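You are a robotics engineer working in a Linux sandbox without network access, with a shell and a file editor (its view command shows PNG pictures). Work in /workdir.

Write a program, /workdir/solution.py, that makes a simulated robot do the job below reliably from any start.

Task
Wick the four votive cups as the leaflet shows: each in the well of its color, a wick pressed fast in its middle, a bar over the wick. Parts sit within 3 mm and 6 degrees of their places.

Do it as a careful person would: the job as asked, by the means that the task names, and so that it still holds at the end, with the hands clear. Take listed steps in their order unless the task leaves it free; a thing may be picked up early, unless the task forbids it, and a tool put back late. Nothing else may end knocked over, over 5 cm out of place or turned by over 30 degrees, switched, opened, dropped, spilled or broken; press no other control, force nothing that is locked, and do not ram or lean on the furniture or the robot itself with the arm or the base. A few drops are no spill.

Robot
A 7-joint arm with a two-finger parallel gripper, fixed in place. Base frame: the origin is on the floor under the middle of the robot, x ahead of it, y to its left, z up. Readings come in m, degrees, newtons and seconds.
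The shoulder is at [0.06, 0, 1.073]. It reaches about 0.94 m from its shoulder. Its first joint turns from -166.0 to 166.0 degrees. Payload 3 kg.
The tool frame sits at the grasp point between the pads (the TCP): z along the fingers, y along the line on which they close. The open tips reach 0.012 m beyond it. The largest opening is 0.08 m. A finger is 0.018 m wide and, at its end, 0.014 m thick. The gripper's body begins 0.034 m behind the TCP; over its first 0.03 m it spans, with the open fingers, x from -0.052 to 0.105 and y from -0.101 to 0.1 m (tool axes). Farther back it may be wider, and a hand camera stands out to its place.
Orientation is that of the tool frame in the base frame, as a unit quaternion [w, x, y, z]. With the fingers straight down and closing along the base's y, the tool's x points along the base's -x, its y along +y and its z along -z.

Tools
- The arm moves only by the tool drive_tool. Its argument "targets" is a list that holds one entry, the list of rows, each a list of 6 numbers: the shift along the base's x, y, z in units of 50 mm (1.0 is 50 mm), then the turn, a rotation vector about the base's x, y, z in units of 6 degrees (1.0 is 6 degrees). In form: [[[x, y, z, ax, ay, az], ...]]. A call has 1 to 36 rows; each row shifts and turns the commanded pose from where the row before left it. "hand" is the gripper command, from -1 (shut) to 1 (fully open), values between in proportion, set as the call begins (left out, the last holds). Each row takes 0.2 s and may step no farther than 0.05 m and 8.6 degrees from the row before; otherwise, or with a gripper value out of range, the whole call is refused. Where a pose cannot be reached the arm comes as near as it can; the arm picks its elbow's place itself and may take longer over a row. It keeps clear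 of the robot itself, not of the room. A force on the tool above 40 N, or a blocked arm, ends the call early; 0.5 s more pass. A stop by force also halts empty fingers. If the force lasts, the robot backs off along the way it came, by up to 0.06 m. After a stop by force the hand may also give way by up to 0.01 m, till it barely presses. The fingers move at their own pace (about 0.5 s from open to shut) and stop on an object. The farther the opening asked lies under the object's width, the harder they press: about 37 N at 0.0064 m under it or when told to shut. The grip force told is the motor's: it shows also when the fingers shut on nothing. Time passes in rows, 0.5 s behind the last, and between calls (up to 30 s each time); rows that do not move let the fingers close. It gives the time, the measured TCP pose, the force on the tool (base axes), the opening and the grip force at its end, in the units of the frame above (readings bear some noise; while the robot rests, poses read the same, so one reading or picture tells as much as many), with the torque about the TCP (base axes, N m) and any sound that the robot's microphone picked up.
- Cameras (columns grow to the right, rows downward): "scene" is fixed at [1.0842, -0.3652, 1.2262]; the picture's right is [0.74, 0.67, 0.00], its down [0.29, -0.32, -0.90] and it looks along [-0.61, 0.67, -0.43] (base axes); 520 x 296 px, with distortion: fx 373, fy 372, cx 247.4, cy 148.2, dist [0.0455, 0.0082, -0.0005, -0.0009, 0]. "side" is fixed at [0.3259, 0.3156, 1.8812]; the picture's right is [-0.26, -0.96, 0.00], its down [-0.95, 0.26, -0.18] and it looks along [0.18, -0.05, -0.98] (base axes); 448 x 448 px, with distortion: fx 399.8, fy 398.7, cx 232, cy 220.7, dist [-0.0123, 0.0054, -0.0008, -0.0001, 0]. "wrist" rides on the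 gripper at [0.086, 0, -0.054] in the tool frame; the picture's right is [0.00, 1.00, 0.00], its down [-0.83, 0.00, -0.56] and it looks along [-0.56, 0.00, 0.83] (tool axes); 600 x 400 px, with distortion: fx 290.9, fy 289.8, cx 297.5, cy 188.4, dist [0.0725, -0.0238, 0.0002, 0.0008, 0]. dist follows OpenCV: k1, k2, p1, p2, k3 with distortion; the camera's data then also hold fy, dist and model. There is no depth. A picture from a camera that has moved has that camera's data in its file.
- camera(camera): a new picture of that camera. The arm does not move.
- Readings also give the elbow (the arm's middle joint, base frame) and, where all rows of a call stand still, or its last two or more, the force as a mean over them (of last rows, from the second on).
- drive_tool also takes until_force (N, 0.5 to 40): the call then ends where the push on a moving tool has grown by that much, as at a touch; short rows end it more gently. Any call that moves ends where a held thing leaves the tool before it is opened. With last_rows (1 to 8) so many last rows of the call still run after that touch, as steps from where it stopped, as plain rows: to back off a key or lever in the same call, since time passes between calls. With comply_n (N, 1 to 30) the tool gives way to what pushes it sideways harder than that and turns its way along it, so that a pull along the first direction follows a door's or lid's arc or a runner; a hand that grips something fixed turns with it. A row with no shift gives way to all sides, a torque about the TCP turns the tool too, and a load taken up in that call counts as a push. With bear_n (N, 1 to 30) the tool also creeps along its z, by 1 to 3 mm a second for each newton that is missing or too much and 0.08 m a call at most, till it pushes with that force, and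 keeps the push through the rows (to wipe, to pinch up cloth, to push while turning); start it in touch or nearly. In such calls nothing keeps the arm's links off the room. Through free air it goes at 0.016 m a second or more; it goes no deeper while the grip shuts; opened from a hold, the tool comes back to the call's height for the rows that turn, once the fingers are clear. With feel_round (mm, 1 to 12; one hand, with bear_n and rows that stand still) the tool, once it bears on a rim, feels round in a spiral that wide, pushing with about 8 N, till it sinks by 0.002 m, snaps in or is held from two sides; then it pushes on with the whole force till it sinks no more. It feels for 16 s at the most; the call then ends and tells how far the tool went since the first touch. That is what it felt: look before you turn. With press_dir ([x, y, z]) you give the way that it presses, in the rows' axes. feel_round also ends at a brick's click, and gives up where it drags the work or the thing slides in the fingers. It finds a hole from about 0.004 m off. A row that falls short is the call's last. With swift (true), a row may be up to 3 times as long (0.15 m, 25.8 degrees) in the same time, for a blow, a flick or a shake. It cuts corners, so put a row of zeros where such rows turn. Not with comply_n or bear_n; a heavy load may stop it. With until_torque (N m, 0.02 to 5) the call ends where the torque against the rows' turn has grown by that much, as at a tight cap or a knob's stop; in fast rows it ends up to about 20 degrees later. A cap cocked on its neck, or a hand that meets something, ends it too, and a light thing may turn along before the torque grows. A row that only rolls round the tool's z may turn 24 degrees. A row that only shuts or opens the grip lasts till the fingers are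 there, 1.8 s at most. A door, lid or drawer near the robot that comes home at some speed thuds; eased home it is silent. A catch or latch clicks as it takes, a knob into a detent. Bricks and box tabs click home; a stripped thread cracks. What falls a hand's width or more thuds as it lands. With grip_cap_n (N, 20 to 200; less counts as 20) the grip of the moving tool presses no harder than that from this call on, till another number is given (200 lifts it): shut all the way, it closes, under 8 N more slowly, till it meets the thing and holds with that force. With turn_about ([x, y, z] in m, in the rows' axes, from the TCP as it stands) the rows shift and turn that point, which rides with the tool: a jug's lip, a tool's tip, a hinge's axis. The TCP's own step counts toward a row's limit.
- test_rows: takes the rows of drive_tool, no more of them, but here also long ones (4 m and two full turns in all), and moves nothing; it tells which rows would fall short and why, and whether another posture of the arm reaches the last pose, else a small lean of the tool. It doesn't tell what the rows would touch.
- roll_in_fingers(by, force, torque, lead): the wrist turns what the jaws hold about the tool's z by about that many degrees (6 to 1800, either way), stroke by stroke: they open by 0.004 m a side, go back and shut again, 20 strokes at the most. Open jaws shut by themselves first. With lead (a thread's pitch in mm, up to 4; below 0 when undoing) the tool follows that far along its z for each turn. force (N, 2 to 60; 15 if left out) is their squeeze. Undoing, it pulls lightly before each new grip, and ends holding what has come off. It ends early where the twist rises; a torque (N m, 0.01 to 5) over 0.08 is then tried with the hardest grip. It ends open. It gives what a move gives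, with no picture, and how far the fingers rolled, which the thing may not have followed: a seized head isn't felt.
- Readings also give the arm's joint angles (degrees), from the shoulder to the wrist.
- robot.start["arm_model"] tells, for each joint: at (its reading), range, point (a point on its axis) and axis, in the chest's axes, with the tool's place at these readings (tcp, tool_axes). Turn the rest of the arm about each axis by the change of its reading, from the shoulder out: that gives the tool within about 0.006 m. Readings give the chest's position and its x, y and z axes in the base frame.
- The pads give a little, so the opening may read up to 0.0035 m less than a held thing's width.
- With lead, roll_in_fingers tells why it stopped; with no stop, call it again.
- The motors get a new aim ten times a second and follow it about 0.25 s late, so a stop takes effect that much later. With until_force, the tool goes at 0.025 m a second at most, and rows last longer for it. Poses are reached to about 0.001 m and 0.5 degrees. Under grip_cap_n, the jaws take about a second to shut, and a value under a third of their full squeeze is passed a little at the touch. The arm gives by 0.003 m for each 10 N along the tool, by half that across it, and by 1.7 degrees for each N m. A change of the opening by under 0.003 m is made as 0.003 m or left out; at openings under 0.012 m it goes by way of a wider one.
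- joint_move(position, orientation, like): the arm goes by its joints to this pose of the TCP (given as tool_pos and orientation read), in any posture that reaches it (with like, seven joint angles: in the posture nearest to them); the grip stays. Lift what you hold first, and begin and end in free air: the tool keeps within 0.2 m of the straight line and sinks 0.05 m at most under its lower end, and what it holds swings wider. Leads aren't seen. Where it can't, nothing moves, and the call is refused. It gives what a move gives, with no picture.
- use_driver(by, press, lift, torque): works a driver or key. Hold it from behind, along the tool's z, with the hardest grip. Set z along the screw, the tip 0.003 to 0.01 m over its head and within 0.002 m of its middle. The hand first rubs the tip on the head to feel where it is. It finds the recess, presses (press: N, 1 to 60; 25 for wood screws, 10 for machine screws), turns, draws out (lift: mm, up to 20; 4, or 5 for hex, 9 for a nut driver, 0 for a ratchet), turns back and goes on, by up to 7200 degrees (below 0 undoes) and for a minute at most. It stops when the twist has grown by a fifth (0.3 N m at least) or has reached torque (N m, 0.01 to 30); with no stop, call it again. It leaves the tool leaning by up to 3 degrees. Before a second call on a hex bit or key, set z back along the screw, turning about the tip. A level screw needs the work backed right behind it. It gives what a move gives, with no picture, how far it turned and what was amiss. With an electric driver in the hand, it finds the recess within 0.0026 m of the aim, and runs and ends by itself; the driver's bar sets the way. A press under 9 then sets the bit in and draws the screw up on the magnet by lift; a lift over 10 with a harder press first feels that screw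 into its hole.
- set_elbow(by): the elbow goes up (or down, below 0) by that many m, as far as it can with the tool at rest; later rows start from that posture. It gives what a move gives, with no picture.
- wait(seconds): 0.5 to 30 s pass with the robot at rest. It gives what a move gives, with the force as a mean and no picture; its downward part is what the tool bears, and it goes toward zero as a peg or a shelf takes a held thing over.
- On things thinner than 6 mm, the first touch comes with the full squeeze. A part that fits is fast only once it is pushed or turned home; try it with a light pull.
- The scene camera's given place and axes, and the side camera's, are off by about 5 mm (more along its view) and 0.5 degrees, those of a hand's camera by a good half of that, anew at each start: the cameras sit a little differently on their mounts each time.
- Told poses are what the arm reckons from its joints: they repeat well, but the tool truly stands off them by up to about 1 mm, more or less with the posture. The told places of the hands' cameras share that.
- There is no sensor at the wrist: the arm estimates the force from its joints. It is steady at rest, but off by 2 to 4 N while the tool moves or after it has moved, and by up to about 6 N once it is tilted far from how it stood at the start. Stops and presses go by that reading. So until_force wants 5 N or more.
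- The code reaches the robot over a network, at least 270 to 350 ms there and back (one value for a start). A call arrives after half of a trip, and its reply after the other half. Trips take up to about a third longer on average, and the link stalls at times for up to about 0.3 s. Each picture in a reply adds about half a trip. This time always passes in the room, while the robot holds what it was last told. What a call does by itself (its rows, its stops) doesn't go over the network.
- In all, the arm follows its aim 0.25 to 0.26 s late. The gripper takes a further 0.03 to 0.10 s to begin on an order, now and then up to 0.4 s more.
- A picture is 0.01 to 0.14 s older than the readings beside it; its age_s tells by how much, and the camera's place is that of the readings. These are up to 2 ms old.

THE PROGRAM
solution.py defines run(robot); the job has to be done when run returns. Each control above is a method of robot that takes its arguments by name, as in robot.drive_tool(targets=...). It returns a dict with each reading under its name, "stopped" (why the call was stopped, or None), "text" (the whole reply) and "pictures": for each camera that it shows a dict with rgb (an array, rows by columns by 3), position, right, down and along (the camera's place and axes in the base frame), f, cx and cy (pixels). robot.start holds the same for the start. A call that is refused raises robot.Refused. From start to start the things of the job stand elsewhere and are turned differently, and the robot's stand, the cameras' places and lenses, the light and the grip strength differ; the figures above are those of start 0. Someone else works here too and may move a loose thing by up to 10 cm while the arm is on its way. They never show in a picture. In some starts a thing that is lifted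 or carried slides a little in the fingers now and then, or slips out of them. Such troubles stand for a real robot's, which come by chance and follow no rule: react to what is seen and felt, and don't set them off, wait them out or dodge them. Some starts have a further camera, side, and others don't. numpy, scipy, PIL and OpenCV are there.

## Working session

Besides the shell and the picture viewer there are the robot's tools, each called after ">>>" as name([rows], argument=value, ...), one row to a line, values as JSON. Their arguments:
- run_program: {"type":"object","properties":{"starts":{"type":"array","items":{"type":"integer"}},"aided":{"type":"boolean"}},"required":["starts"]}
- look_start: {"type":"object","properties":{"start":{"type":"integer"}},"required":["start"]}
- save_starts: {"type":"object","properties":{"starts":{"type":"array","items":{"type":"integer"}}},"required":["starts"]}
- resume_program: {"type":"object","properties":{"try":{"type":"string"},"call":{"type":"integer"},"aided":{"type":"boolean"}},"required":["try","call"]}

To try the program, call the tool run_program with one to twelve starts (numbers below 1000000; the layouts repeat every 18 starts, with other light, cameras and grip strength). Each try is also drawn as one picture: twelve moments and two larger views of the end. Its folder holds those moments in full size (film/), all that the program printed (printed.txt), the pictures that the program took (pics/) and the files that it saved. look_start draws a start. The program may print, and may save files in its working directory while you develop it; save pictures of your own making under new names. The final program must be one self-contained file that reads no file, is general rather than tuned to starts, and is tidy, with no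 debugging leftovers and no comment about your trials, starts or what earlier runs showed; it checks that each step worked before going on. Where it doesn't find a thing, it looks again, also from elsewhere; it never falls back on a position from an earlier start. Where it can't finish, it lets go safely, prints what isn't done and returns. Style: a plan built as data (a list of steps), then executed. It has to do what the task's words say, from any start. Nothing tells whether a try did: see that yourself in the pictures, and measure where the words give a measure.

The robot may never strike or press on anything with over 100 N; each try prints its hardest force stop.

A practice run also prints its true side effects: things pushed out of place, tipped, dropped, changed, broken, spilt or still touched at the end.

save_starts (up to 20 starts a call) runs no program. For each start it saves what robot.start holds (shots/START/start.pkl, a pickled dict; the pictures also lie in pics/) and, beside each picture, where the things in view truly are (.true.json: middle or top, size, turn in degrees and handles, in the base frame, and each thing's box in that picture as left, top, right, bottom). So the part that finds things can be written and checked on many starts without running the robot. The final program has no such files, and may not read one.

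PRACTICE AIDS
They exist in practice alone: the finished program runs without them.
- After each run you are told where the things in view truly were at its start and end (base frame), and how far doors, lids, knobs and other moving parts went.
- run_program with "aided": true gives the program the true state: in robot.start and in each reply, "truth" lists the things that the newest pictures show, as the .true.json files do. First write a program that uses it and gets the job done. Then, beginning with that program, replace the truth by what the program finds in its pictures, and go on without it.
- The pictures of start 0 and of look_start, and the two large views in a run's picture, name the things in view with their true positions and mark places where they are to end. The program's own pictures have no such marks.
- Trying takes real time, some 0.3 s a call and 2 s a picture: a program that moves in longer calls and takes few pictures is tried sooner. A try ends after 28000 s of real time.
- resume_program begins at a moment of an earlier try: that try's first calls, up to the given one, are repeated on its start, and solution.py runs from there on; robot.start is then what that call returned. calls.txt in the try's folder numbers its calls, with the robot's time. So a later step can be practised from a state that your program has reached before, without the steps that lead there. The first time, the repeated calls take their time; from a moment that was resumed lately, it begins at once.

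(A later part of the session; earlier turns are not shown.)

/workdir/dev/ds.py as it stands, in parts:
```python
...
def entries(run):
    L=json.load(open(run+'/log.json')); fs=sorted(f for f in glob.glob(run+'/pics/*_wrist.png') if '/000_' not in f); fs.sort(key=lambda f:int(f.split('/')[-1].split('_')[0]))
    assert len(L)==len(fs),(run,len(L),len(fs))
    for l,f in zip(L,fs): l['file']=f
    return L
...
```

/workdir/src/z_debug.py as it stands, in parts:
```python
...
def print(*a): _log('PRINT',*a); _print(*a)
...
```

```bash
cd /workdir && sed -n 420,900p src/b_job.py; cat src/z_debug.py; cat dev/judge.py
```

```text
            self.search(doubtful[0].pose if doubtful else self.arm.place)
        options = [(part, *best_grip(part, self.obstacles(part))) for part in self.known(kind, colour)]
        options = [option for option in options if option[1]]
        if not options:
            raise Setback(f"there is no {kind} that the hand can get at")
        return min(options, key=lambda option: option[2] + 200 * (option[0].misses + max(0.8 - option[0].score, 0)))[:2]

    def confirm(self, part, view):
        """Measure a loose part closely. Tells whether it is still where it was."""
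        in_front = [other.surface() for other in self.fixtures() + self.loose
                    if other.kind == "cup" and apart(other.pose, view.place) < apart(part.pose, view.place) - 0.01]
        pose, quality = measure(part.kind, view.without(*in_front), part.pose, LYING[part.kind])
        if quality > GOOD_FIT:
            part.pose[[0, 1, 3]], part.seen_from = pose[[0, 1, 3]], float(np.linalg.norm(pose[:3] - view.place))
        return quality > GOOD_FIT

    def approach(self, part, grip):
        """Bring the open fingers round the part, looking on the way. Tells whether it is between them."""
        self.travel(backed_off(grip.stance(part), LOOK_DISTANCE), grip.opening)
        view = self.look()
        self.take_stock(view)
        if part not in self.loose:
            return False
        if not self.confirm(part, view):
            part.misses += 1
            if part.misses > 3:
                self.loose.remove(part)
            return False
        part.misses, part.score = 0, max(part.score, 0.8)
        if grip_gap(part, grip, self.obstacles(part)) < LEAST_GAP:
            return False
        between = self.arm.follow(sweep(self.arm.stance, backed_off(grip.stance(part), LAST_LOOK_DISTANCE), 0.015))
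        between = between and self.confirm(part, self.look())
        if between:
            self.arm.shift(level(backed_off(grip.stance(part), LAST_LOOK_DISTANCE)[:3] - self.arm.place))
            between = self.arm.ease(grip.stance(part)[:3] - self.arm.place) and self.confirm(part, self.look())
        if between and apart(grip.stance(part), self.arm.place) < 0.0025:
            return True
        self.back_away(grip.stance(part))
        return False

    def back_away(self, stance):
        fingers = tool_axes(stance)[:, 2]
        self.arm.shift(((stance[:3] - self.arm.place) @ fingers - LOOK_DISTANCE) * fingers, 0.015)

    def pick_up(self, part, grip):
        """Close on the part and lift it. Tells whether it is held."""
        self.arm.grip(0)
        if not grip.width / 2 < self.arm.opening < grip.width + 0.003:
            self.arm.grip(grip.opening)
            self.back_away(grip.stance(part))
            return False
        self.loose.remove(part)
        self.held, self.held_grip = part, grip
        self.arm.shift(0.02 * UP, 0.007, rest=0)
        self.check_hold()
        return True

    def free_spot(self):
        """A place on the table where the held part can be set down and then taken with a plain grip."""
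        part, grip, obstacles = self.held, self.held_grip, self.obstacles()
        table = Delaunay(np.r_[self.table_marks, self.plate.surface()][:, :2])
        spots = np.array([around(radius, angle, 0) for radius in np.arange(0.45, 0.73, 0.03) for angle in range(-30, 131, 3)])
        spots = [spot for spot in spots[table.find_simplex(spots[:, :2]) >= 0]
                 if np.linalg.norm(obstacles[:, :2] - spot[:2], axis=1).min() > 0.06]
        spots.sort(key=lambda spot: apart(spot, part.pose) + 3 * min(apart(spot, mark) for mark in self.table_marks))
        for margin in (0.03, EASY_GAP):
            for spot in spots:
                for twist in (0, 30, -30, 60, -60, 90, -90):
                    yaw = part.pose[3] + azimuth(spot) - azimuth(part.pose) + twist
                    laid = Part(part.kind, pose_at(spot, ON_TABLE[part.kind], yaw), 0.9, part.colour)
                    if grip_gap(laid, grip, obstacles) < min(margin, clearance(grip.stance(laid), None, laid.surface()) - 0.001):
                        continue
                    if best_grip(laid, obstacles, plain_only=True)[1] < 6:
                        return laid
        raise Setback("there is no free place on the table")

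    def set_down(self):
        """Put the held part on a free place of the table and leave it there."""
        laid, grip = self.free_spot(), self.held_grip
        stance = grip.stance(laid)
        self.travel(raised(stance, stance[2] + 0.02))
        self.arm.ease(stance[:3] + 0.001 * UP - self.arm.place)
        self.held = None
        self.arm.grip(grip.opening)
        self.back_away(stance)
        laid.pose[3] = {"bar": stance[3] + 90 * (grip.width == BAR_LENGTH)}.get(laid.kind, 0)
        self.loose.append(laid)

    def fetch(self, kind, colour=None):
        """End up holding such a part with a plain grip."""
        for _ in range(12):
            if self.held and self.held_grip.plain and (self.held.kind, self.held.colour) == (kind, colour):
                return
            if self.held:
                self.set_down()
            part, grip = self.choose(kind, colour)
            if self.approach(part, grip):
                self.pick_up(part, grip)
        raise Setback(f"no {kind} could be picked up")

    # Working over a well

    def station(self, colour, z):
        """The hand's stance over a well, with its fingers closing along the plate."""
        well = self.well(colour)
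        stances = [stance_at([*well[:2], 0.815], heading_at(well, self.plate.pose[3] + side)) for side in (-90, 90)]
        best = min(stances, key=lambda stance: abs(stance[3] - azimuth(well)) + 1000 * (not reachable(stance))
                   + 10000 * max(0.025 - clearance(stance, 0.03, self.leaflet.surface()), 0))
        return raised(best, z)

    def hover(self, colour, z):
        """Go over a well and make sure of the plate; gives the view from there."""
        for _ in range(3):
            view = self.look_from(self.station(colour, z))
            if not self.track_plate(view.without(*self.hidden())):
                self.find_plate_again()
            elif apart(self.well(colour), self.arm.place) < 0.004:
                return view
        raise Setback("the plate does not stay put")

    def measure_held(self, view):
        """Where the held part truly is; it may have slid or swung in the fingers."""
        kind, spread, search, leans = HELD[self.held.kind]
        pose, quality = max((measure(kind, view, self.held_pose() + [0, 0, 0, 0, 0, lean], spread, search) for lean in leans),
                            key=lambda found: found[1])
        if quality < GOOD_FIT:
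            self.arm.rise(CRUISE)
            self.check_hold()
            kind = self.held.kind
            self.set_down()
            raise Setback(f"the {kind} does not sit right in the fingers")
        return pose

    def measure_rim(self, colour, view, spread=LYING["cup"], search=(0.003, 0.003, 0)):
        view = view.without(*[part.surface() for part in self.placed[colour].values() if part.kind == "bar"])
        pose, quality = measure("rim", view, pose_at(self.well(colour), SEATED_RIM), spread, search)
        if quality < GOOD_FIT:
            raise Setback(f"the {colour} cup does not show in its well")
        return pose

    def line_up(self, miss_in, tolerance):
        """Get the held part upright and over its aim; miss_in(view, held pose) tells what is left to go."""
        for _ in range(5):
            view = self.look()
            pose = self.measure_held(view)
            miss = level(miss_in(view.without(carry(SURFACES[self.held.kind], pose)), pose))
            righting = np.degrees(np.cross(axes_of(pose)[:, 2], UP))
            if self.held.kind != "wick" and np.linalg.norm(righting) > 1.3:
                self.arm.drive([(np.zeros(3), righting)])
                continue
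            if np.linalg.norm(miss) > tolerance / 2:
                self.arm.shift(miss, 0.004)
            if np.linalg.norm(miss) < tolerance:
                break
        return pose

    def let_go(self, colour):
        part, self.held = self.held, None
        self.arm.grip(RELEASE[part.kind])
        part.pose = pose_at(self.well(colour), IN_PLACE[part.kind], self.arm.stance[3] * (part.kind == "bar"))
        self.placed[colour][part.kind] = part

    def stand_clear(self):
        self.arm.shift(0.03 * UP, 0.006, rest=0)

    def check_seat(self, kind, colour):
        """Make sure that a cup or a bar sits as it should; if not, it counts as loose again. Gives the view."""
        if self.held:
            self.set_down()
        part, above = self.placed[colour][kind], list(self.placed[colour].values())
        wanted = pose_at(self.well(colour), IN_PLACE[kind], wrap(self.plate.pose[3] + 90, part.pose[3], 180))
        for z in (0.885, 0.87):
            view = self.hover(colour, z)
            wanted[:2] = self.well(colour)[:2]
            seen = view.without(*[other.surface() for other in above if other.kind == "bar" and other is not part])
            pose, quality = measure(kind, seen, wanted, SEATED[kind], (0.003, 0.003, 0))
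            off = np.abs(pose - wanted)
            if quality > GOOD_FIT and np.all(off < [0.0025, 0.0025, 0.003, 5, 3, 3]):
                return view
        del self.placed[colour][kind]
        pose, quality = measure(kind, seen, wanted + [0, 0, 0.006, 0, 0, 0], FREE, (0.012, 0.012, 0.006))
        if quality > GOOD_FIT:
            part.pose, part.score, part.misses = pose, 1.0, 0
            self.loose.append(part)
        raise Setback(f"the {kind} does not sit in its place")

    # The steps

    def survey(self):
        """Find the plate, the leaflet and the parts, and how the camera truly sits."""
        scene = self.arm.robot.start["pictures"]["scene"]
        eye, along = np.array(scene["position"]), np.array(scene["along"])
        middle = azimuth(eye + along * (TABLE - eye[2]) / along[2])
        views, angles = [], []

        def look_round(wanted):
            wanted = [angle for angle in np.clip(wanted, -125, 125) if all(abs(angle - done) > 9 for done in angles)]
            while wanted:
                angle = min(wanted[0], wanted[-1], key=lambda end: abs(end - azimuth(self.arm.place)))
                wanted = [other for other in wanted if abs(other - angle) > 9]
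                views.append(self.look_from(stance_at(around(0.56, angle, 1.06), angle, -22)))
                angles.append(angle)

        for width in (20, 50, 110):
            look_round(middle + np.arange(-width, width + 1, 20))
            plate, score = max(map(find_plate, views), key=lambda found: found[1])
            if score > 0.45:
                break
        else:
            raise Setback("the plate is not to be seen")
        look_round(azimuth(plate) + np.arange(-45, 46, 18))
        leaflet, score = find_leaflet(views, plate)
        if score < 0.5:
            raise Setback("the leaflet is not to be seen")
        self.plate, self.leaflet = Part("plate", plate), Part("leaflet", leaflet)

        views += [self.look_from(self.plate_view(twist)) for twist in (175, 90, 0, -90)]
        whole = [view for view in views if view.shows(posed(PLATE_EDGES, plate)[0]).mean() > 0.5]
        self.mount, self.plate.pose, quality = calibrate(whole, plate)
        for view in views:
            view.remount(self.mount)
        self.slots = read_labels(views, self.plate.pose)
        if quality < 0.7 or len(self.slots) < len(COLOURS):
            raise Setback("the plate's wells and labels cannot be made out")
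        self.leaflet.pose = fit(lambda pose: [(view, posed(LEAFLET_EDGES, pose), 0) for view in views], leaflet,
                                [0.006, 0.006, 0, 1, 0, 0], (7, 5, 4, 3, 2, 2))[0] - np.r_[0.004 * unit(leaflet[3] + 90), 0, 0, 0]
        for view in views:
            self.take_stock(view)
        self.search(self.arm.place)
        self.table_marks = np.array([part.pose[:3] for part in self.loose if part.score > 0.75])

    def plate_view(self, twist):
        """A stance that shows the plate to a hand turned by so much from straight out."""
        outward = azimuth(self.plate.pose)
        for inward in np.arange(0.04, 0.3, 0.02):
            for tilt in (-34, -20, -10, 0) if twist > 135 else (-20, -10, 0):
                axes = tool_axes([0, 0, 0, outward + twist, tilt])
                place = self.plate.pose[:3] - inward * unit(outward) - axes @ (CAMERA_PLACE + 0.26 * CAMERA_AXES[:, 2])
                stance = raised(stance_at(place, outward + twist, tilt), 0.93)
                if reachable(stance) and clearance(stance, 0.08, self.leaflet.surface()) > 0.04:
                    return stance
        raise Setback("there is no room to look at the plate")

    def seat_cup(self, colour):
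        def miss_in(view, cup):
            self.track_plate(view)
            return self.well(colour) - carry([0, 0, -CUP_HEIGHT], cup)

        if "cup" not in self.placed[colour]:
            self.fetch("cup", colour)
            self.hover(colour, 0.88)
            self.arm.shift(self.well(colour) + (0.014 + CUP_HEIGHT + GRIP_HEIGHT["cup"]) * UP - self.arm.place, 0.015)
            self.check_hold()
            cup = self.line_up(miss_in, 0.0008)
            seated = self.arm.place[2] + SEATED_RIM - cup[2]
            self.arm.ease((seated - 0.001 - self.arm.place[2]) * UP)
            if self.arm.place[2] > seated + 0.003:
                self.arm.feel_in(10, 4)
            self.check_hold()
            if self.arm.place[2] > seated + 0.003:
                raise Setback("the cup does not go into its well")
            self.let_go(colour)
            self.stand_clear()
        self.check_seat("cup", colour)

    def fix_wick(self, colour):
        if "wick" not in self.placed[colour]:
            self.fetch("wick")
            self.hover(colour, 0.89)
            wick = self.line_up(lambda view, wick: self.measure_rim(colour, view)[:3] - wick[:3], 0.0012)
            self.arm.shift((IN_PLACE["wick"] + 0.016 - wick[2]) * UP, 0.01)
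            self.arm.ease(-0.013 * UP)
            self.let_go(colour)
            self.stand_clear()
        self.make_fast(colour, PRESS_FORCES)
        self.pressed.add(colour)

    def make_fast(self, colour, forces):
        """Press the standing wick with one force after another, till it stands a light pull."""
        if self.held:
            self.set_down()
        self.hover(colour, 0.885)
        offset = self.wick_offset(colour)
        self.arm.shift(self.station(colour, 0.86)[:3] - self.arm.place, 0.02, opening=RELEASE["wick"])
        tip = level(self.measure_rim(colour, self.look())[:3] + offset) + WICK_TIP * UP
        fast = any(self.press_and_pull(colour, tip, force) for force in forces)
        self.stand_clear()
        if not fast:
            raise Setback("the wick does not stand a light pull")

    def press_and_pull(self, colour, tip, force):
        """Pinch the wick's tip, press, lift a little and let go. Tells whether the cup came along."""
        self.arm.shift(tip + 0.007 * UP - self.arm.place, 0.005, rest=2)
        self.arm.grip(0, 20)
        if self.arm.opening < WICK_WIDTH / 2:
            raise Setback("the wick is not between the fingers")
        rim, height, idle = self.measure_rim(colour, self.look(), MOVABLE), self.arm.place[2], self.arm.push
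        for _ in range(10):
            if self.arm.push - idle >= force:
                break
            self.arm.shift(-0.0005 * UP, rest=2)
        self.arm.shift((height + 0.0035 - self.arm.place[2]) * UP)
        risen = self.measure_rim(colour, self.look(), MOVABLE, (0.001, 0.001, 0.005))[2] - rim[2]
        self.arm.grip(RELEASE["wick"])
        return risen > 0.0013

    def wick_offset(self, colour):
        """Where the standing wick's upper end is, from its cup's middle, as seen from either side."""
        station, views, rims = self.station(colour, 0.872), [], []
        for side in (-1, 1):
            self.arm.shift(station[:3] + side * 0.04 * unit(station[3] + 90) - self.arm.place, 0.02)
            views.append(self.look().without(*self.hidden()))
            rims.append(self.measure_rim(colour, views[-1]))

        def model(offset):
            foot = (IN_PLACE["wick"] - SEATED_RIM) * UP
            rod = ROD_END if "bar" in self.placed[colour] else ROD
            return [(view, posed(rod, np.r_[rim[:3] + foot, 0, 0, 0] + offset), WICK_WIDTH) for view, rim in zip(views, rims)]

        offset, quality = fit(model, np.zeros(6), [0.001, 0.001, 0, 0, 1.5, 1.5], (6, 4, 3, 2, 1.5, 1.5))
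        if quality < GOOD_FIT:
            raise Setback(f"no wick stands upright in the {colour} cup")
        return level(carry([0, 0, WICK_HEIGHT - 0.015], offset))

    def lay_bar(self, colour):
        if "bar" not in self.placed[colour]:
            if colour not in self.pressed:
                self.fix_wick(colour)
            self.fetch("bar")
            self.hover(colour, 0.885)
            offset = self.wick_offset(colour)
            self.arm.shift(self.station(colour, 0.872)[:3] - self.arm.place, 0.02, rest=0)
            self.arm.shift(-0.011 * UP, 0.006)
            self.check_hold()
            bar = self.line_up(lambda view, bar: self.measure_rim(colour, view)[:3] + offset - carry([0, 0, -0.007], bar), 0.0005)
            seated = self.arm.place[2] + IN_PLACE["bar"] - bar[2]
            self.arm.ease((seated - self.arm.place[2]) * UP)
            self.check_hold()
            if self.arm.place[2] > seated + 0.002:
                self.pressed.discard(colour)
                raise Setback("the bar does not go down onto the cup")
            self.let_go(colour)
            self.stand_clear()
        view = self.check_seat("bar", colour)
        if fit(lambda pose: [(view, posed(ROD_END, pose), WICK_WIDTH)], self.placed[colour]["wick"].pose,
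               [0.001, 0.001, 0, 0, 0, 0])[1] < GOOD_FIT:
            raise Setback("the wick does not show above the bar")

    def review(self, colour):
        """Make sure that the wick is still fast under its bar, and that bar and cup still sit as they should."""
        self.lay_bar(colour)
        self.make_fast(colour, (0, *PRESS_FORCES))
        self.check_seat("bar", colour)
        self.check_seat("cup", colour)

    def withdraw(self):
        if self.held:
            self.set_down()
        self.arm.rise(CRUISE)
        angle = azimuth(self.arm.place)
        self.travel(stance_at(around(0.5, angle, 1.05), angle, -10), 0.08)

    def break_off(self):
        """After a setback: let go of anything that is not being carried, and get clear."""
        if not self.held and self.arm.opening < RELEASE["wick"] / 2:
            self.arm.grip(RELEASE["bar"])
        self.arm.rise(CRUISE)


# ------------------------------------------------------------------------------------------------------------ the plan

@dataclass
class Step:
    name: str
    action: object
    arguments: tuple = ()
    needs: tuple = ()


PLAN = [
    Step("survey of the table", Job.survey),
    *[Step(f"{c} cup", Job.seat_cup, (c,), ("survey of the table",)) for c in COLOURS],
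    *[Step(f"wick in the {c} cup", Job.fix_wick, (c,), (f"{c} cup",)) for c in COLOURS],
    *[Step(f"bar on the {c} cup", Job.lay_bar, (c,), (f"wick in the {c} cup",)) for c in COLOURS],
    *[Step(f"last look at the {c} cup", Job.review, (c,), (f"bar on the {c} cup",)) for c in COLOURS[::-1]],
    Step("withdrawal of the hand", Job.withdraw),
]
ATTEMPTS = 4


def run(robot):
    job, done = Job(robot), set()
    for step in PLAN:
        for _ in range(ATTEMPTS * done.issuperset(step.needs)):
            try:
                step.action(job, *step.arguments)
                done.add(step.name)
                break
            except (Setback, robot.Refused) as setback:
                print(f"{step.name}: {setback}")
                job.break_off()
    undone = [step.name for step in PLAN if step.name not in done]
    print("Not done: " + ", ".join(undone) if undone else "All four cups are wicked.")


# ---- dev logging
import functools as _ft, json as _json, time as _time, traceback as _tb
np.set_printoptions(precision=4,suppress=True,linewidth=200)
_f=open('out.txt','w'); _S={'t':0,'n':0,'truth':None,'d':0}; _L=[]; _A=[]
def _log(*a): _f.write('%6.1f #%d '%(_S['t'],_S['n'])+'  '*_S['d']+' '.join(map(str,a))+'\n'); _f.flush()
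_print=print
def print(*a): _log('PRINT',*a); _print(*a)
def _s(x):
    if isinstance(x,Part): return f'<{x.kind} {x.colour or ""} {np.round(x.pose[:4],4)} s{x.score:.2f} m{x.misses}>'
    if isinstance(x,Grip): return f'<g {x.turned} t{x.tilt} a{x.along} w{x.width}>'
    if isinstance(x,np.ndarray): return str(np.round(x,4)) if x.size<10 else 'arr'
    if isinstance(x,(tuple,list)): return '('+','.join(map(_s,x))+')' if len(x)<8 else 'list'
    if isinstance(x,(float,np.floating)): return '%.4f'%x
    return str(x) if isinstance(x,(str,int,bool,np.bool_,type(None))) else ''
def _wrap(cls,name,enter=False):
    f=getattr(cls,name)
    @_ft.wraps(f)
    def g(self,*a,**k):
        if enter: _log('>',name,*map(_s,a))
        _S['d']+=enter
        try: r=f(self,*a,**k)
        finally: _S['d']-=enter
        if not enter or r is not None: _log('<' if enter else '=',name,*(() if enter else map(_s,a)),'->',_s(r))
        return r
    setattr(cls,name,g)
for _n in('survey','seat_cup','fix_wick','lay_bar','search','find_plate_again','set_down','approach','check_seat','press_and_pull','line_up','wick_offset'): _wrap(Job,_n,True)
for _n in('pick_up','free_spot'): _wrap(Job,_n)
_wrap(Arm,'regroup'); _wrap(Arm,'feel_in')
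for _st in PLAN: _st.action=getattr(Job,_st.action.__name__)
def _near(kind,p):
    ts=[t for t in _S['truth'] or [] if kind.split()[-1].replace('rim','cup') in t['name']]
    if not ts: return ''
    t=min(ts,key=lambda t:apart(t['centre'],p)); z=t['foot_top_z'][kind!='wick']
    return 'err %s tilt %s'%(np.round((p[:3]-[*t['centre'][:2],z])*1000,1),t['tilt'])
_measure=measure
def measure(kind,view,guess,spread,*a):
    p,q=_measure(kind,view,guess,spread,*a); _log('m',kind,'q%.2f'%q,'d',np.round((p-guess)*[1e3,1e3,1e3,1,1,1],1),'tool',np.round((p[:3]-view.tool)@view.tool_axes*1000,1) if apart(p,view.tool)<0.05 else '',_near(kind,p)); return p,q
_cal=calibrate
def calibrate(v,p):
    r=_cal(v,p); _log('calibrate',len(v),_s(r)); _json.dump(r[0].tolist(),open('mount.json','w')); return r
_ts=Job.take_stock
def _take(self,view):
    b=set(map(id,self.loose)); old=list(self.loose); _ts(self,view)
    new=[p for p in self.loose if id(p) not in b]; gone=[p for p in old if p not in self.loose]
    if new or gone: _log('stock +',*map(_s,new),'-',*map(_s,gone))
Job.take_stock=_take
class _R:
    def __init__(s,r): s.r=r; s.start=r.start; s.Refused=r.Refused; s.last=r.start
    def __getattr__(s,n):
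        def f(**k):
            l=getattr(s.r,n)(**k); _S['n']+=1; _S['t']=l.get('time_s',_S['t'])
            if 'truth' in l and n=='camera': _S['truth']=l['truth']
            if n=='camera': _L.append(dict(tag='x',n=_S['n'],truth=l.get('truth'),**{q:s.last[q] for q in('time_s','tool_pos','orientation','opening','joint angles')})); _json.dump(_L,open('log.json','w'))
            elif 'tool_pos' in l: s.last=l
            if n=='drive_tool':
                _S['aim']=_S.get('aim',np.array(s.start['tool_pos']))+0.05*np.sum(k['targets'][0],0)[:3]; e=np.array(l['tool_pos'])-_S['aim']
                _A.append([_S['n'],*np.round(e*1000,1),*np.round(50*np.sum(k['targets'][0],0)[:3],1),len(k['targets'][0]),int(bool(l['stopped']) or 'short' in l['text']),l['force'][2]])
            if l.get('stopped') or n=='joint_move' or 'short' in l.get('text',''): _S['aim']=np.array(l['tool_pos'])
            odd=[x for x in l.get('text','').split('\n') if any(w in x for w in('heard','short','left','leav'))]
            if l.get('stopped') or odd: _log('STOP',l.get('stopped'),odd,l.get('tool_pos'),l.get('force'),l.get('opening'),l.get('joint angles'))
            return l
        return f
_run=run
def run(robot):
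    try: _run(_R(robot))
    except Exception: _log(_tb.format_exc()); _print(_tb.format_exc()[-600:])
    _log('end'); _json.dump(np.array(_A).tolist(),open('aim.json','w'))


# ---- after the job: log the true end state, then tip every cup to see whether its wick is fast
def _tn(name,p):
    ts=sorted((t for t in _S['truth'] if name in t['name']),key=lambda t:apart(t['centre'],p)); return ts[0] if ts else None
_pp=Job.press_and_pull
def _pp2(self,c,tip,force):
    n=len(_L); r=_pp(self,c,tip,force); z=[next((t['foot_top_z'][0] for t in l['truth'] if c in t['name']),None) for l in _L[n:]]
    _log('PULL',c,'bar' in self.placed[c],force,r,z); return r
Job.press_and_pull=_pp2
def tip(j,a,c):
    j.hover(c,0.885); w=level(j.well(c)); wk=_tn('wick',w); b=_tn('bar',w); cu=_tn('cup',w); end=[cu['name'],cu['centre'],cu['tilt'],wk['centre'],wk['tilt'],b['centre'],b['tilt']]
    a.shift(w+0.85*UP-a.place,0.02,opening=0.072); a.shift(w+0.805*UP-a.place,0.01); a.grip(0); a.shift(0.02*UP,0.005); a.rise(0.95); j.placed[c].clear()
    az=azimuth(j.plate.pose)-75; s=stance_at(around(0.45,az,1.05),az+90); a.follow(j.route(s)+sweep(s,stance_at(s,az+90,-108))); j.look()
    cu=_tn(c,a.place); wk=_tn('wick',a.place); held=a.opening>0.04
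    ok=bool(cu and wk and abs(cu['tilt']-wk['tilt'])<2 and abs(np.linalg.norm(np.subtract(cu['centre'],wk['centre']))-0.0175)<0.002)
    r=[c,ok,held,cu and [cu['tilt'],cu['centre']],wk and [wk['tilt'],wk['centre']],end]; a.follow(sweep(a.stance,s),0.08); return r
_J=[]; _ji=Job.__init__
def _init(self,r): _ji(self,r); _J.append(self)
Job.__init__=_init
_job=_run
def _run(robot):
    _job(robot); j=_J[0]; out=open('trials.txt','w'); _log('JOB END')
    for c in COLOURS:
        if len(j.placed[c])==3:
            try: out.write(_json.dumps(tip(j,j.arm,c))+'\n'); out.flush()
            except Setback as e: print('judge',e); j.break_off()
```

```bash
cd /workdir; cat dev/t17.py; cat dev/ds.py; grep -h blocked runs/042_*/out.txt; nproc; ls runs | tail -15
```

```text
import json,glob,re,sys,numpy as np,collections
sys.path[:0]=['.','dev']; from sol import *; import ds
res=[]
for r in sorted(glob.glob('runs/042_*')):
    L={l['n']:l for l in ds.entries(r)}; mount=np.array(json.load(open(r+'/mount.json'))); k=0
    for ln in open(r+'/out.txt'):
        m=re.search(r'#(\d+) +PULL (\w+) (\w+) ([\d.]+) (\w+) \[.*, (.*)\]',ln)
        if not m: continue
        k+=1
        if m[6]=='0.752' and m[5]=='False' and k>25 and k%5: continue
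        n=int(m[1]); l0,l1=[L[k] for k in sorted(k for k in L if k<n)[-2:]]
        v0,v1=[View(ds.picture(l['file']),mount,l['opening']) for l in(l0,l1)]
        cu=min((t for t in l0['truth'] if 'cup' in t['name']),key=lambda t:apart(t['centre'],l0['tool_pos']))
        c=pose_at(np.array(cu['centre'])+np.random.uniform(-.0007,.0007,3),SEATED_RIM)
        pts=np.concatenate([arc(rr,90,c[:3])[0] for rr in np.linspace(CUP_BORE-0.001,CUP_RADIUS+0.001,6)])
        if m[3]=='True':
            bar=carry(SURFACES['bar'],pose_at(c,IN_PLACE['bar'],bearing(v0.tool_axes[:,0]))); v0=v0.without(bar); v1=v1.without(bar)
        shifts=grid(*[np.linspace(-.002,.002,9)]*2,np.linspace(-0.001,0.005,13))
        pts=pts[v0.shows(pts)&v1.shows(pts)]
        if not len(pts): print(r,n,l0["file"],cu,l0["tool_pos"],v0.tool); continue
        e=np.abs(v1.colours(pts+shifts[:,None])-v0.colours(pts)).mean((1,2)); d=shifts[e.argmin()]
        lo,hi=e[shifts[:,2]<0.0007].min(),e[shifts[:,2]>0.0013].min()
        res.append((m[6],m[3],float(round(d[2]*1000,1)),round(float(lo/hi),2),m[2],len(pts)))
c=collections.Counter(x[:3] for x in res)
for k in sorted(c): print(k,c[k],[x[3] for x in res if x[:3]==k][:8])
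print(np.percentile([x[3] for x in res if x[0]=='0.752'],[50,90,99,100]),np.percentile([x[3] for x in res if x[0]>'0.753'],[0,5,50]))
import json,glob,numpy as np,cv2
def entries(run):
    L=json.load(open(run+'/log.json')); fs=sorted(f for f in glob.glob(run+'/pics/*_wrist.png') if '/000_' not in f); fs.sort(key=lambda f:int(f.split('/')[-1].split('_')[0]))
    assert len(L)==len(fs),(run,len(L),len(fs))
    for l,f in zip(L,fs): l['file']=f
    return L
def picture(f):
    d=json.load(open(f.replace('.png','.json'))); d['rgb']=cv2.imread(f)[...,::-1].copy(); return d
RUNS=sorted(glob.glob('runs/033_*')+glob.glob('runs/034_*')+glob.glob('runs/016_*'))
def things(run):
    T={}
    for l in entries(run):
        if l['tag'] in('survey','plate'):
            for t in l['truth']: T[(t['name'],tuple(np.round(t['centre'],2)))]=t
    return list(T.values())
 549.4 #329     STOP stopped in row 13: the arm was blocked (forearm on something outside); the commanded pose is now the measured one [] [0.8404, 0.3523, 0.769] [0.5, 0.3, 0.6] 0.0347 [32.1, 76.9, -11.2, 48.6, -32.7, 31.9, -107.1]
2
041_start82
041_start86
041_start92
042_start108
042_start109
042_start110
042_start111
042_start112
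042_start113
042_start114
042_start115
042_start116
042_start117
042_start118
042_start119
```

```bash
cd /workdir && cat dev/t15.py; python3 dev/t15.py 042 2>&1 | head -80
```

```text
import json,glob,re,numpy as np,sys
for r in sorted(glob.glob('runs/042_*')):
    L={l['n']:l for l in json.load(open(r+'/log.json'))}; A={int(a[0]):a for a in json.load(open(r+'/aim.json'))}
    rows=[]
    for ln in open(r+'/out.txt'):
        m=re.search(r'#(\d+) +PULL (\w+) (\w+) ([\d.]+) (\w+) \[.*, (.*)\]',ln)
        if not m or m[3]=='False': continue
        n=int(m[1]); ns=sorted(k for k in L if k<n)[-2:]; l0,l1=L[ns[0]],L[ns[1]]
        def tn(l,name): return min((t for t in l['truth'] if name in t['name']),key=lambda t:np.hypot(*np.subtract(t['centre'],l['tool_pos'])[:2]))
        cu,wk,b=tn(l0,'cup'),tn(l0,'wick'),tn(l0,'bar'); wk1=tn(l1,'wick')
        F=[round(A[k][-1]-A[ns[0]-1][-1],1) for k in range(ns[0]+1,ns[1]-1)]
        rows.append((m[2],m[4],m[6],'wk-cup',np.round(np.subtract(wk['centre'],cu['centre'])[:2]*1000),'tilt',wk['tilt'],'bar-cup',np.round(np.subtract(b['centre'],cu['centre'])[:2]*1000),b['yaw'],'tcp-cup',np.round(np.subtract(l0['tool_pos'],cu['centre'])[:2]*1000,1),'foot',wk['foot_top_z'][0],wk1['foot_top_z'][0],F))
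    print(r); last=None; k=0
    for x in rows:
        k=k+1 if x[0]==last else 0; last=x[0]
        if k<4 or x[2]!='0.752': print('  ',k,*x)
runs/042_start108
   0 red 0 0.752 wk-cup [0. 0.] tilt 0 bar-cup [0. 0.] -176.0 tcp-cup [ 0.4 -0.5] foot 0.758 0.761 []
   1 red 1.5 0.755 wk-cup [0. 0.] tilt 0 bar-cup [0. 0.] -176.0 tcp-cup [ 0.5 -0.2] foot 0.758 0.761 [2.5]
   0 blue 0 0.752 wk-cup [0. 1.] tilt 0 bar-cup [0. 1.] 4.0 tcp-cup [0.5 0. ] foot 0.758 0.761 []
   1 blue 1.5 0.752 wk-cup [0. 0.] tilt 0 bar-cup [0. 0.] 4.0 tcp-cup [ 0.3 -0.1] foot 0.758 0.761 [2.2]
   2 blue 2 0.752 wk-cup [0. 1.] tilt 1 bar-cup [0. 1.] 4.0 tcp-cup [0.9 0.7] foot 0.758 0.76 [0.1, 1.5, 1.6, 1.8, 4.1]
   3 blue 1.5 0.752 wk-cup [0. 0.] tilt 1 bar-cup [0. 1.] 3.0 tcp-cup [0.4 0.5] foot 0.758 0.76 [1.4, 1.6]
   42 blue 1.5 0.755 wk-cup [-1.  0.] tilt 0 bar-cup [0. 0.] 0.0 tcp-cup [0.7 0.2] foot 0.758 0.761 [-0.1, 2.4]
   0 green 0 0.752 wk-cup [0. 1.] tilt 0 bar-cup [-1.  1.] 7.0 tcp-cup [0.  1.1] foot 0.758 0.761 []
   1 green 1.5 0.752 wk-cup [0. 1.] tilt 0 bar-cup [-1.  2.] 7.0 tcp-cup [0.2 0.8] foot 0.758 0.761 [1.4, 1.4, 2.2]
   2 green 2 0.752 wk-cup [0. 0.] tilt 0 bar-cup [0. 0.] 7.0 tcp-cup [-0.2  0. ] foot 0.758 0.761 [0.0, 1.1, 2.3]
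   3 green 1.5 0.752 wk-cup [-1.  1.] tilt 1 bar-cup [0. 1.] 7.0 tcp-cup [-0.1  1. ] foot 0.758 0.761 [0.1, 1.6]
   60 green 1.5 0.754 wk-cup [-1.  0.] tilt 0 bar-cup [0. 0.] 5.0 tcp-cup [ 0.4 -0.5] foot 0.758 0.76 [0.1, 2.4]
   0 white 0 0.752 wk-cup [0. 0.] tilt 0 bar-cup [0. 0.] 4.0 tcp-cup [0.5 0.2] foot 0.758 0.761 []
   1 white 1.5 0.752 wk-cup [0. 0.] tilt 0 bar-cup [0. 0.] 4.0 tcp-cup [ 0.3 -0.1] foot 0.758 0.76 [0.0, 1.0, 2.5]
   2 white 2 0.752 wk-cup [-1.  0.] tilt 0 bar-cup [0. 1.] 4.0 tcp-cup [ 0.2 -0.1] foot 0.758 0.761 [1.4, 1.5, 6.2]
   3 white 1.5 0.752 wk-cup [-1.  0.] tilt 0 bar-cup [0. 1.] 4.0 tcp-cup [0.3 0. ] foot 0.758 0.761 [0.0, 1.3, 2.1]
runs/042_start109
   0 red 0 0.752 wk-cup [-1.  0.] tilt 0 bar-cup [-1.  0.] -40.0 tcp-cup [-0.2 -0.5] foot 0.758 0.762 []
   1 red 1.5 0.754 wk-cup [-1.  0.] tilt 0 bar-cup [-1.  0.] -40.0 tcp-cup [-0.3 -0.8] foot 0.758 0.76 [-0.1, 2.7]
   2 red 2 0.752 wk-cup [-1.  1.] tilt 0 bar-cup [-1.  0.] -40.0 tcp-cup [-0.5  0.4] foot 0.758 0.761 [0.0, 3.1]
   3 red 1.5 0.752 wk-cup [-1.  0.] tilt 0 bar-cup [0. 0.] -40.0 tcp-cup [-0.5  0.2] foot 0.758 0.762 [0.0, 2.0]
   0 blue 0 0.755 wk-cup [ 0. -1.] tilt 0 bar-cup [ 0. -1.] 140.0 tcp-cup [-0.1 -1.6] foot 0.758 0.761 []
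   1 blue 1.5 0.754 wk-cup [ 0. -1.] tilt 0 bar-cup [-1. -1.] 142.0 tcp-cup [-0.2 -1.8] foot 0.758 0.76 [0.0, 2.4]
   0 green 0 0.752 wk-cup [1. 0.] tilt 0 bar-cup [0. 0.] 140.0 tcp-cup [ 1.  -0.5] foot 0.758 0.761 []
   1 green 1.5 0.752 wk-cup [ 0. -1.] tilt 1 bar-cup [-1. -1.] 143.0 tcp-cup [-0.6 -1.3] foot 0.758 0.761 [0.0, 1.8]
   2 green 2 0.754 wk-cup [0. 0.] tilt 0 bar-cup [-1. -1.] 143.0 tcp-cup [ 0.8 -0.7] foot 0.758 0.761 [0.0, 2.2]
   0 white 0 0.755 wk-cup [0. 0.] tilt 0 bar-cup [0. 0.] 141.0 tcp-cup [ 1.  -0.6] foot 0.758 0.761 []
runs/042_start110
   0 red 0 0.755 wk-cup [0. 0.] tilt 0 bar-cup [0. 0.] 131.0 tcp-cup [-0.3  0.5] foot 0.758 0.761 []
   0 blue 0 0.752 wk-cup [1. 0.] tilt 0 bar-cup [1. 0.] -48.0 tcp-cup [0.3 1.1] foot 0.758 0.762 []
   1 blue 1.5 0.755 wk-cup [0. 0.] tilt 0 bar-cup [-1. -1.] -47.0 tcp-cup [-0.9  0.5] foot 0.758 0.761 [2.1]
   0 green 0 0.755 wk-cup [0. 0.] tilt 0 bar-cup [1. 0.] -49.0 tcp-cup [0.  1.1] foot 0.758 0.761 []
   0 white 0 0.752 wk-cup [ 1. -1.] tilt 0 bar-cup [ 1. -1.] 132.0 tcp-cup [1.1 0.1] foot 0.758 0.761 []
   1 white 1.5 0.754 wk-cup [ 1. -1.] tilt 0 bar-cup [ 1. -1.] 132.0 tcp-cup [1. 0.] foot 0.758 0.76 [2.4]
runs/042_start111
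   0 red 0 0.752 wk-cup [0. 0.] tilt 0 bar-cup [0. 1.] 34.0 tcp-cup [0.4 0.5] foot 0.758 0.761 []
   1 red 1.5 0.754 wk-cup [0. 0.] tilt 0 bar-cup [0. 1.] 34.0 tcp-cup [-0.9  0.3] foot 0.758 0.761 [-0.2, 2.2]
   0 blue 0 0.752 wk-cup [-1.  0.] tilt 0 bar-cup [-1.  0.] -146.0 tcp-cup [-0.8  0.1] foot 0.758 0.762 []
   1 blue 1.5 0.752 wk-cup [0. 0.] tilt 0 bar-cup [-1.  0.] -146.0 tcp-cup [-1.  -0.6] foot 0.758 0.761 [-0.1, 2.3]
   2 blue 2 0.754 wk-cup [-1.  1.] tilt 0 bar-cup [0. 1.] -146.0 tcp-cup [-0.6  1.2] foot 0.758 0.76 [0.0, 2.5]
   0 green 0 0.754 wk-cup [0. 0.] tilt 1 bar-cup [0. 0.] -146.0 tcp-cup [0.2 0.6] foot 0.758 0.761 []
   0 white 0 0.752 wk-cup [-1. -1.] tilt 0 bar-cup [-1.  0.] -147.0 tcp-cup [-1.4 -0.3] foot 0.758 0.762 []
   1 white 1.5 0.752 wk-cup [-1.  0.] tilt 0 bar-cup [-1.  0.] -147.0 tcp-cup [-1.2  0.6] foot 0.758 0.761 [1.8]
   2 white 2 0.752 wk-cup [-1.  0.] tilt 1 bar-cup [-1.  0.] -147.0 tcp-cup [-1.4  0.5] foot 0.758 0.76 [1.7, 1.6, 2.8]
   3 white 1.5 0.752 wk-cup [-1.  0.] tilt 1 bar-cup [-1.  0.] -147.0 tcp-cup [-1.3  0.6] foot 0.758 0.76 [-0.2, -0.2, 1.4, 4.2]
   83 white 1.5 0.754 wk-cup [0. 0.] tilt 0 bar-cup [-1.  0.] -151.0 tcp-cup [-1.4 -0.1] foot 0.758 0.76 [0.1, 0.1, 2.5]
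runs/042_start112
   0 blue 0 0.752 wk-cup [-1.  0.] tilt 0 bar-cup [-1.  0.] 91.0 tcp-cup [-0.9 -1.2] foot 0.758 0.761 []
   1 blue 1.5 0.752 wk-cup [-1.  0.] tilt 0 bar-cup [-1.  0.] 91.0 tcp-cup [-0.8 -1.2] foot 0.758 0.761 [2.5]
   2 blue 2 0.752 wk-cup [-1.  0.] tilt 0 bar-cup [-1.  0.] 91.0 tcp-cup [-0.9 -1.3] foot 0.758 0.761 [2.3]
   3 blue 1.5 0.752 wk-cup [-1.  0.] tilt 0 bar-cup [-1.  0.] 91.0 tcp-cup [-0.7 -1.4] foot 0.758 0.761 [2.0]
   0 green 0 0.752 wk-cup [0. 0.] tilt 0 bar-cup [0. 0.] 91.0 tcp-cup [ 0. -1.] foot 0.758 0.761 []
   1 green 1.5 0.752 wk-cup [0. 1.] tilt 0 bar-cup [0. 0.] 90.0 tcp-cup [-0.7  0.4] foot 0.758 0.761 [2.3]
   2 green 2 0.752 wk-cup [0. 1.] tilt 0 bar-cup [0. 0.] 90.0 tcp-cup [-0.6  0.5] foot 0.758 0.761 [1.7, 3.6]
   3 green 1.5 0.752 wk-cup [ 0. -1.] tilt 0 bar-cup [ 0. -1.] 90.0 tcp-cup [ 0.1 -0.2] foot 0.758 0.761 [3.4]
   0 white 0 0.752 wk-cup [-1.  0.] tilt 0 bar-cup [-2.  0.] 91.0 tcp-cup [-1.7 -0.6] foot 0.758 0.761 []
   1 white 1.5 0.752 wk-cup [-2.  0.] tilt 0 bar-cup [-2.  0.] 91.0 tcp-cup [-2.  -1.6] foot 0.758 0.76 [0.8, 1.2, 3.9]
   2 white 2 0.752 wk-cup [-1. -1.] tilt 1 bar-cup [0. 0.] 89.0 tcp-cup [-0.9 -0.9] foot 0.758 0.76 [0.0, 2.1]
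runs/042_start113
runs/042_start114
runs/042_start115
runs/042_start116
runs/042_start117
   0 red 0 0.752 wk-cup [-1.  0.] tilt 0 bar-cup [ 0. -1.] -71.0 tcp-cup [-1.3 -0.7] foot 0.758 0.761 []
   1 red 1.5 0.754 wk-cup [0. 0.] tilt 0 bar-cup [-1.  0.] -71.0 tcp-cup [-1.   0.7] foot 0.758 0.76 [2.8]
   0 blue 0 0.752 wk-cup [0. 0.] tilt 1 bar-cup [0. 0.] 109.0 tcp-cup [-1.4  0.3] foot 0.758 0.761 []
   1 blue 1.5 0.752 wk-cup [-1.  0.] tilt 1 bar-cup [-1.  0.] 109.0 tcp-cup [-2.1 -0.5] foot 0.758 0.761 [1.9]
   2 blue 2 0.752 wk-cup [-1.  0.] tilt 0 bar-cup [-1.  0.] 109.0 tcp-cup [-1.   0.3] foot 0.758 0.761 [0.1, 2.2]
   3 blue 1.5 0.755 wk-cup [0. 0.] tilt 0 bar-cup [-1.  0.] 109.0 tcp-cup [-0.9  0.4] foot 0.758 0.761 [2.7]
   0 green 0 0.752 wk-cup [-2.  0.] tilt 0 bar-cup [-1.  0.] 109.0 tcp-cup [-2.1 -1.5] foot 0.758 0.762 []
   1 green 1.5 0.752 wk-cup [-1.  0.] tilt 0 bar-cup [-1.  0.] 109.0 tcp-cup [-2.  -0.2] foot 0.758 0.761 [0.1, 1.6]
   2 green 2 0.754 wk-cup [-1.  0.] tilt 0 bar-cup [-1.  0.] 109.0 tcp-cup [-1.1 -0.5] foot 0.758 0.76 [0.0, 2.3]
   0 white 0 0.752 wk-cup [-1. -1.] tilt 1 bar-cup [-1.  0.] 112.0 tcp-cup [-1.6 -0.3] foot 0.758 0.761 []
   1 white 1.5 0.752 wk-cup [-1. -1.] tilt 0 bar-cup [-1.  0.] 112.0 tcp-cup [-1.1 -2.1] foot 0.758 0.76 [0.2, 0.9, 2.3]
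   2 white 2 0.752 wk-cup [-1. -1.] tilt 1 bar-cup [-1.  0.] 112.0 tcp-cup [-1.8 -0.8] foot 0.758 0.76 [0.1, 1.5, 2.9]
   3 white 1.5 0.752 wk-cup [-1. -1.] tilt 0 bar-cup [-1.  0.] 112.0 tcp-cup [-1.1 -1.5] foot 0.758 0.761 [1.5]
runs/042_start118
   0 red 0 0.752 wk-cup [-1.  0.] tilt 0 bar-cup [-1.  0.] -34.0 tcp-cup [-2.  -0.1] foot 0.758 0.762 []
   1 red 1.5 0.755 wk-cup [-1.  0.] tilt 0 bar-cup [-1.  0.] -34.0 tcp-cup [-1.9  0.1] foot 0.758 0.761 [2.6]
```

```bash
cd /workdir && cat dev/m.py; python3 - <<'E'
import json,sys
sys.path[:0]=['.','dev']; import ds
for r,name in (('runs/037_start77','cup'),('runs/037_start85','wick'),('runs/042_start112','bar'),('runs/038_start88','bar')):
    L=ds.entries(r); k=0
    for l in L:
        for t in l['truth'] or []:
            if name in t['name'] and t['tilt']>45 and t['centre'][2]<0.83:
                k+=1
                if k<2: print(r,l['file'],l['tool_pos'],t)
                elif k<8: print('   ',l['file'],t.get('box'))
E
grep -B12 -A3 blocked runs/042_*/out.txt | cut -c1-220
```

```text
import sys,cv2,numpy as np
# m.py out cols scale files...
out,cols,sc=sys.argv[1],int(sys.argv[2]),float(sys.argv[3])
ims=[]
for f in sys.argv[4:]:
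    im=cv2.imread(f); im=cv2.resize(im,None,fx=sc,fy=sc,interpolation=cv2.INTER_CUBIC if sc>1 else cv2.INTER_AREA)
    cv2.putText(im,f.split('/')[-1][:-4],(3,14),0,0.5,(0,255,255),1); ims.append(im)
H=max(i.shape[0] for i in ims);W=max(i.shape[1] for i in ims)
ims=[cv2.copyMakeBorder(i,0,H-i.shape[0],0,W-i.shape[1],0) for i in ims]
while len(ims)%cols: ims.append(ims[0]*0)
cv2.imwrite(out,np.vstack([np.hstack(ims[i:i+cols]) for i in range(0,len(ims),cols)]))
runs/037_start77 runs/037_start77/pics/129_wrist.png [0.0145, 0.5181, 1.0505] {'name': 'red votive cup', 'centre': [-0.112, 0.467, 0.768], 'size': [0.056, 0.056, 0.052], 'yaw': 157.0, 'tilt': 90, 'foot_top_z': [0.732, 0.804]}
    runs/037_start77/pics/132_wrist.png None
    runs/037_start77/pics/134_wrist.png None
    runs/037_start77/pics/136_wrist.png None
    runs/037_start77/pics/138_wrist.png None
    runs/037_start77/pics/141_wrist.png None
    runs/037_start77/pics/143_wrist.png None
runs/037_start85 runs/037_start85/pics/308_wrist.png [0.6515, 0.2456, 1.0003] {'name': 'votive wick', 'centre': [0.727, 0.173, 0.745], 'size': [0.02, 0.02, 0.075], 'yaw': -17.0, 'tilt': 96, 'foot_top_z': [0.728, 0.762]}
    runs/037_start85/pics/310_wrist.png None
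    runs/037_start85/pics/312_wrist.png None
    runs/037_start85/pics/314_wrist.png None
    runs/037_start85/pics/316_wrist.png None
    runs/037_start85/pics/319_wrist.png None
    runs/037_start85/pics/321_wrist.png None
runs/042_start112 runs/042_start112/pics/394_wrist.png [0.3995, 0.3946, 1.0508] {'name': 'centering bar', 'centre': [0.302, 0.605, 0.748], 'size': [0.074, 0.016, 0.014], 'yaw': -27.0, 'tilt': 90, 'foot_top_z': [0.74, 0.756]}
    runs/042_start112/pics/396_wrist.png None
    runs/042_start112/pics/398_wrist.png None
    runs/042_start112/pics/400_wrist.png None
    runs/042_start112/pics/402_wrist.png None
    runs/042_start112/pics/405_wrist.png None
    runs/042_start112/pics/407_wrist.png None
runs/038_start88 runs/038_start88/pics/316_wrist.png [0.2971, 0.4625, 1.0501] {'name': 'centering bar', 'centre': [0.363, 0.382, 0.747], 'size': [0.074, 0.016, 0.014], 'yaw': -64.0, 'tilt': 180, 'foot_top_z': [0.74, 0.754]}
    runs/038_start88/pics/318_wrist.png None
    runs/038_start88/pics/320_wrist.png None
    runs/038_start88/pics/323_wrist.png None
    runs/038_start88/pics/328_wrist.png None
    runs/038_start88/pics/330_wrist.png None
    runs/038_start88/pics/332_wrist.png None
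runs/042_start108/out.txt- 522.1 #317     m bar q0.75 d [-0.9  0.2  1.2 -0.1  0.2  0.1] tool [ 1.8 -0.   4.6] err [-0.3  0.3  1.7] tilt 0
runs/042_start108/out.txt- 522.1 #317     m bar q0.74 d [ 1.8  0.4 -0.9 -0.2 -0.  -0. ] tool [-1.  -0.1  6.7] err [ 2.4  0.5 -0.4] tilt 0
runs/042_start108/out.txt- 522.1 #317     m rim q0.88 d [ 0.   0.   0.3  0.  -0.  -0. ] tool [ 0.5 -0.8 56.9] err [-0.  -0.2  0.3] tilt 0
runs/042_start108/out.txt- 522.1 #317   < line_up -> [0.5872 0.4494 0.8555 3.6107 0.0091 0.0321]
runs/042_start108/out.txt- 530.0 #320   > check_seat bar blue
runs/042_start108/out.txt- 532.1 #322     m plate q0.95 d [ 0.1  0.  -0.1  0.   0.   0. ] tool [-10.8 -42.8 125.3] err [ 0.1 -0.3  0.2] tilt 0
runs/042_start108/out.txt- 532.1 #322     m bar q0.98 d [-1.1  1.1  0.6 -0.1 -0.   0.1] tool [ 2.3  1.4 72.1] err [-0.  -0.1  0.6] tilt 0
runs/042_start108/out.txt- 532.1 #322   < check_seat -> 
runs/042_start108/out.txt- 532.1 #322 > lay_bar red
runs/042_start108/out.txt- 532.1 #322   > approach <bar  [  0.8622   0.3436   0.754  164.    ] s0.93 m0> <g 0 t-38 a0.024 w0.016>
runs/042_start108/out.txt- 541.7 #325     m bar q1.00 d [ 0.4 -0.2 -0.1 -0.3  0.   0. ] tool  err [ 0.1  0.  -0.1] tilt 0
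runs/042_start108/out.txt- 544.4 #327     m bar q1.00 d [-0.2  0.  -0.2 -0.2  0.   0. ] tool [15.2  0.4 54.2] err [-0.2  0.1 -0.2] tilt 0
runs/042_start108/out.txt: 549.4 #329     STOP stopped in row 13: the arm was blocked (forearm on something outside); the commanded pose is now the measured one [] [0.8404, 0.3523, 0.769] [0.5, 0.3, 0.6] 0.0347 [32.1, 76
runs/042_start108/out.txt- 551.8 #330   < approach -> False
runs/042_start108/out.txt- 551.8 #330   > approach <bar  [  0.8618   0.3431   0.754  163.5249] s0.94 m0> <g 0 t-38 a0.012 w0.016>
runs/042_start108/out.txt- 554.4 #332     m bar q1.00 d [ 0.6 -0.2 -0.1 -0.   0.   0. ] tool  err [ 0.5 -0.1 -0.1] tilt 0
```

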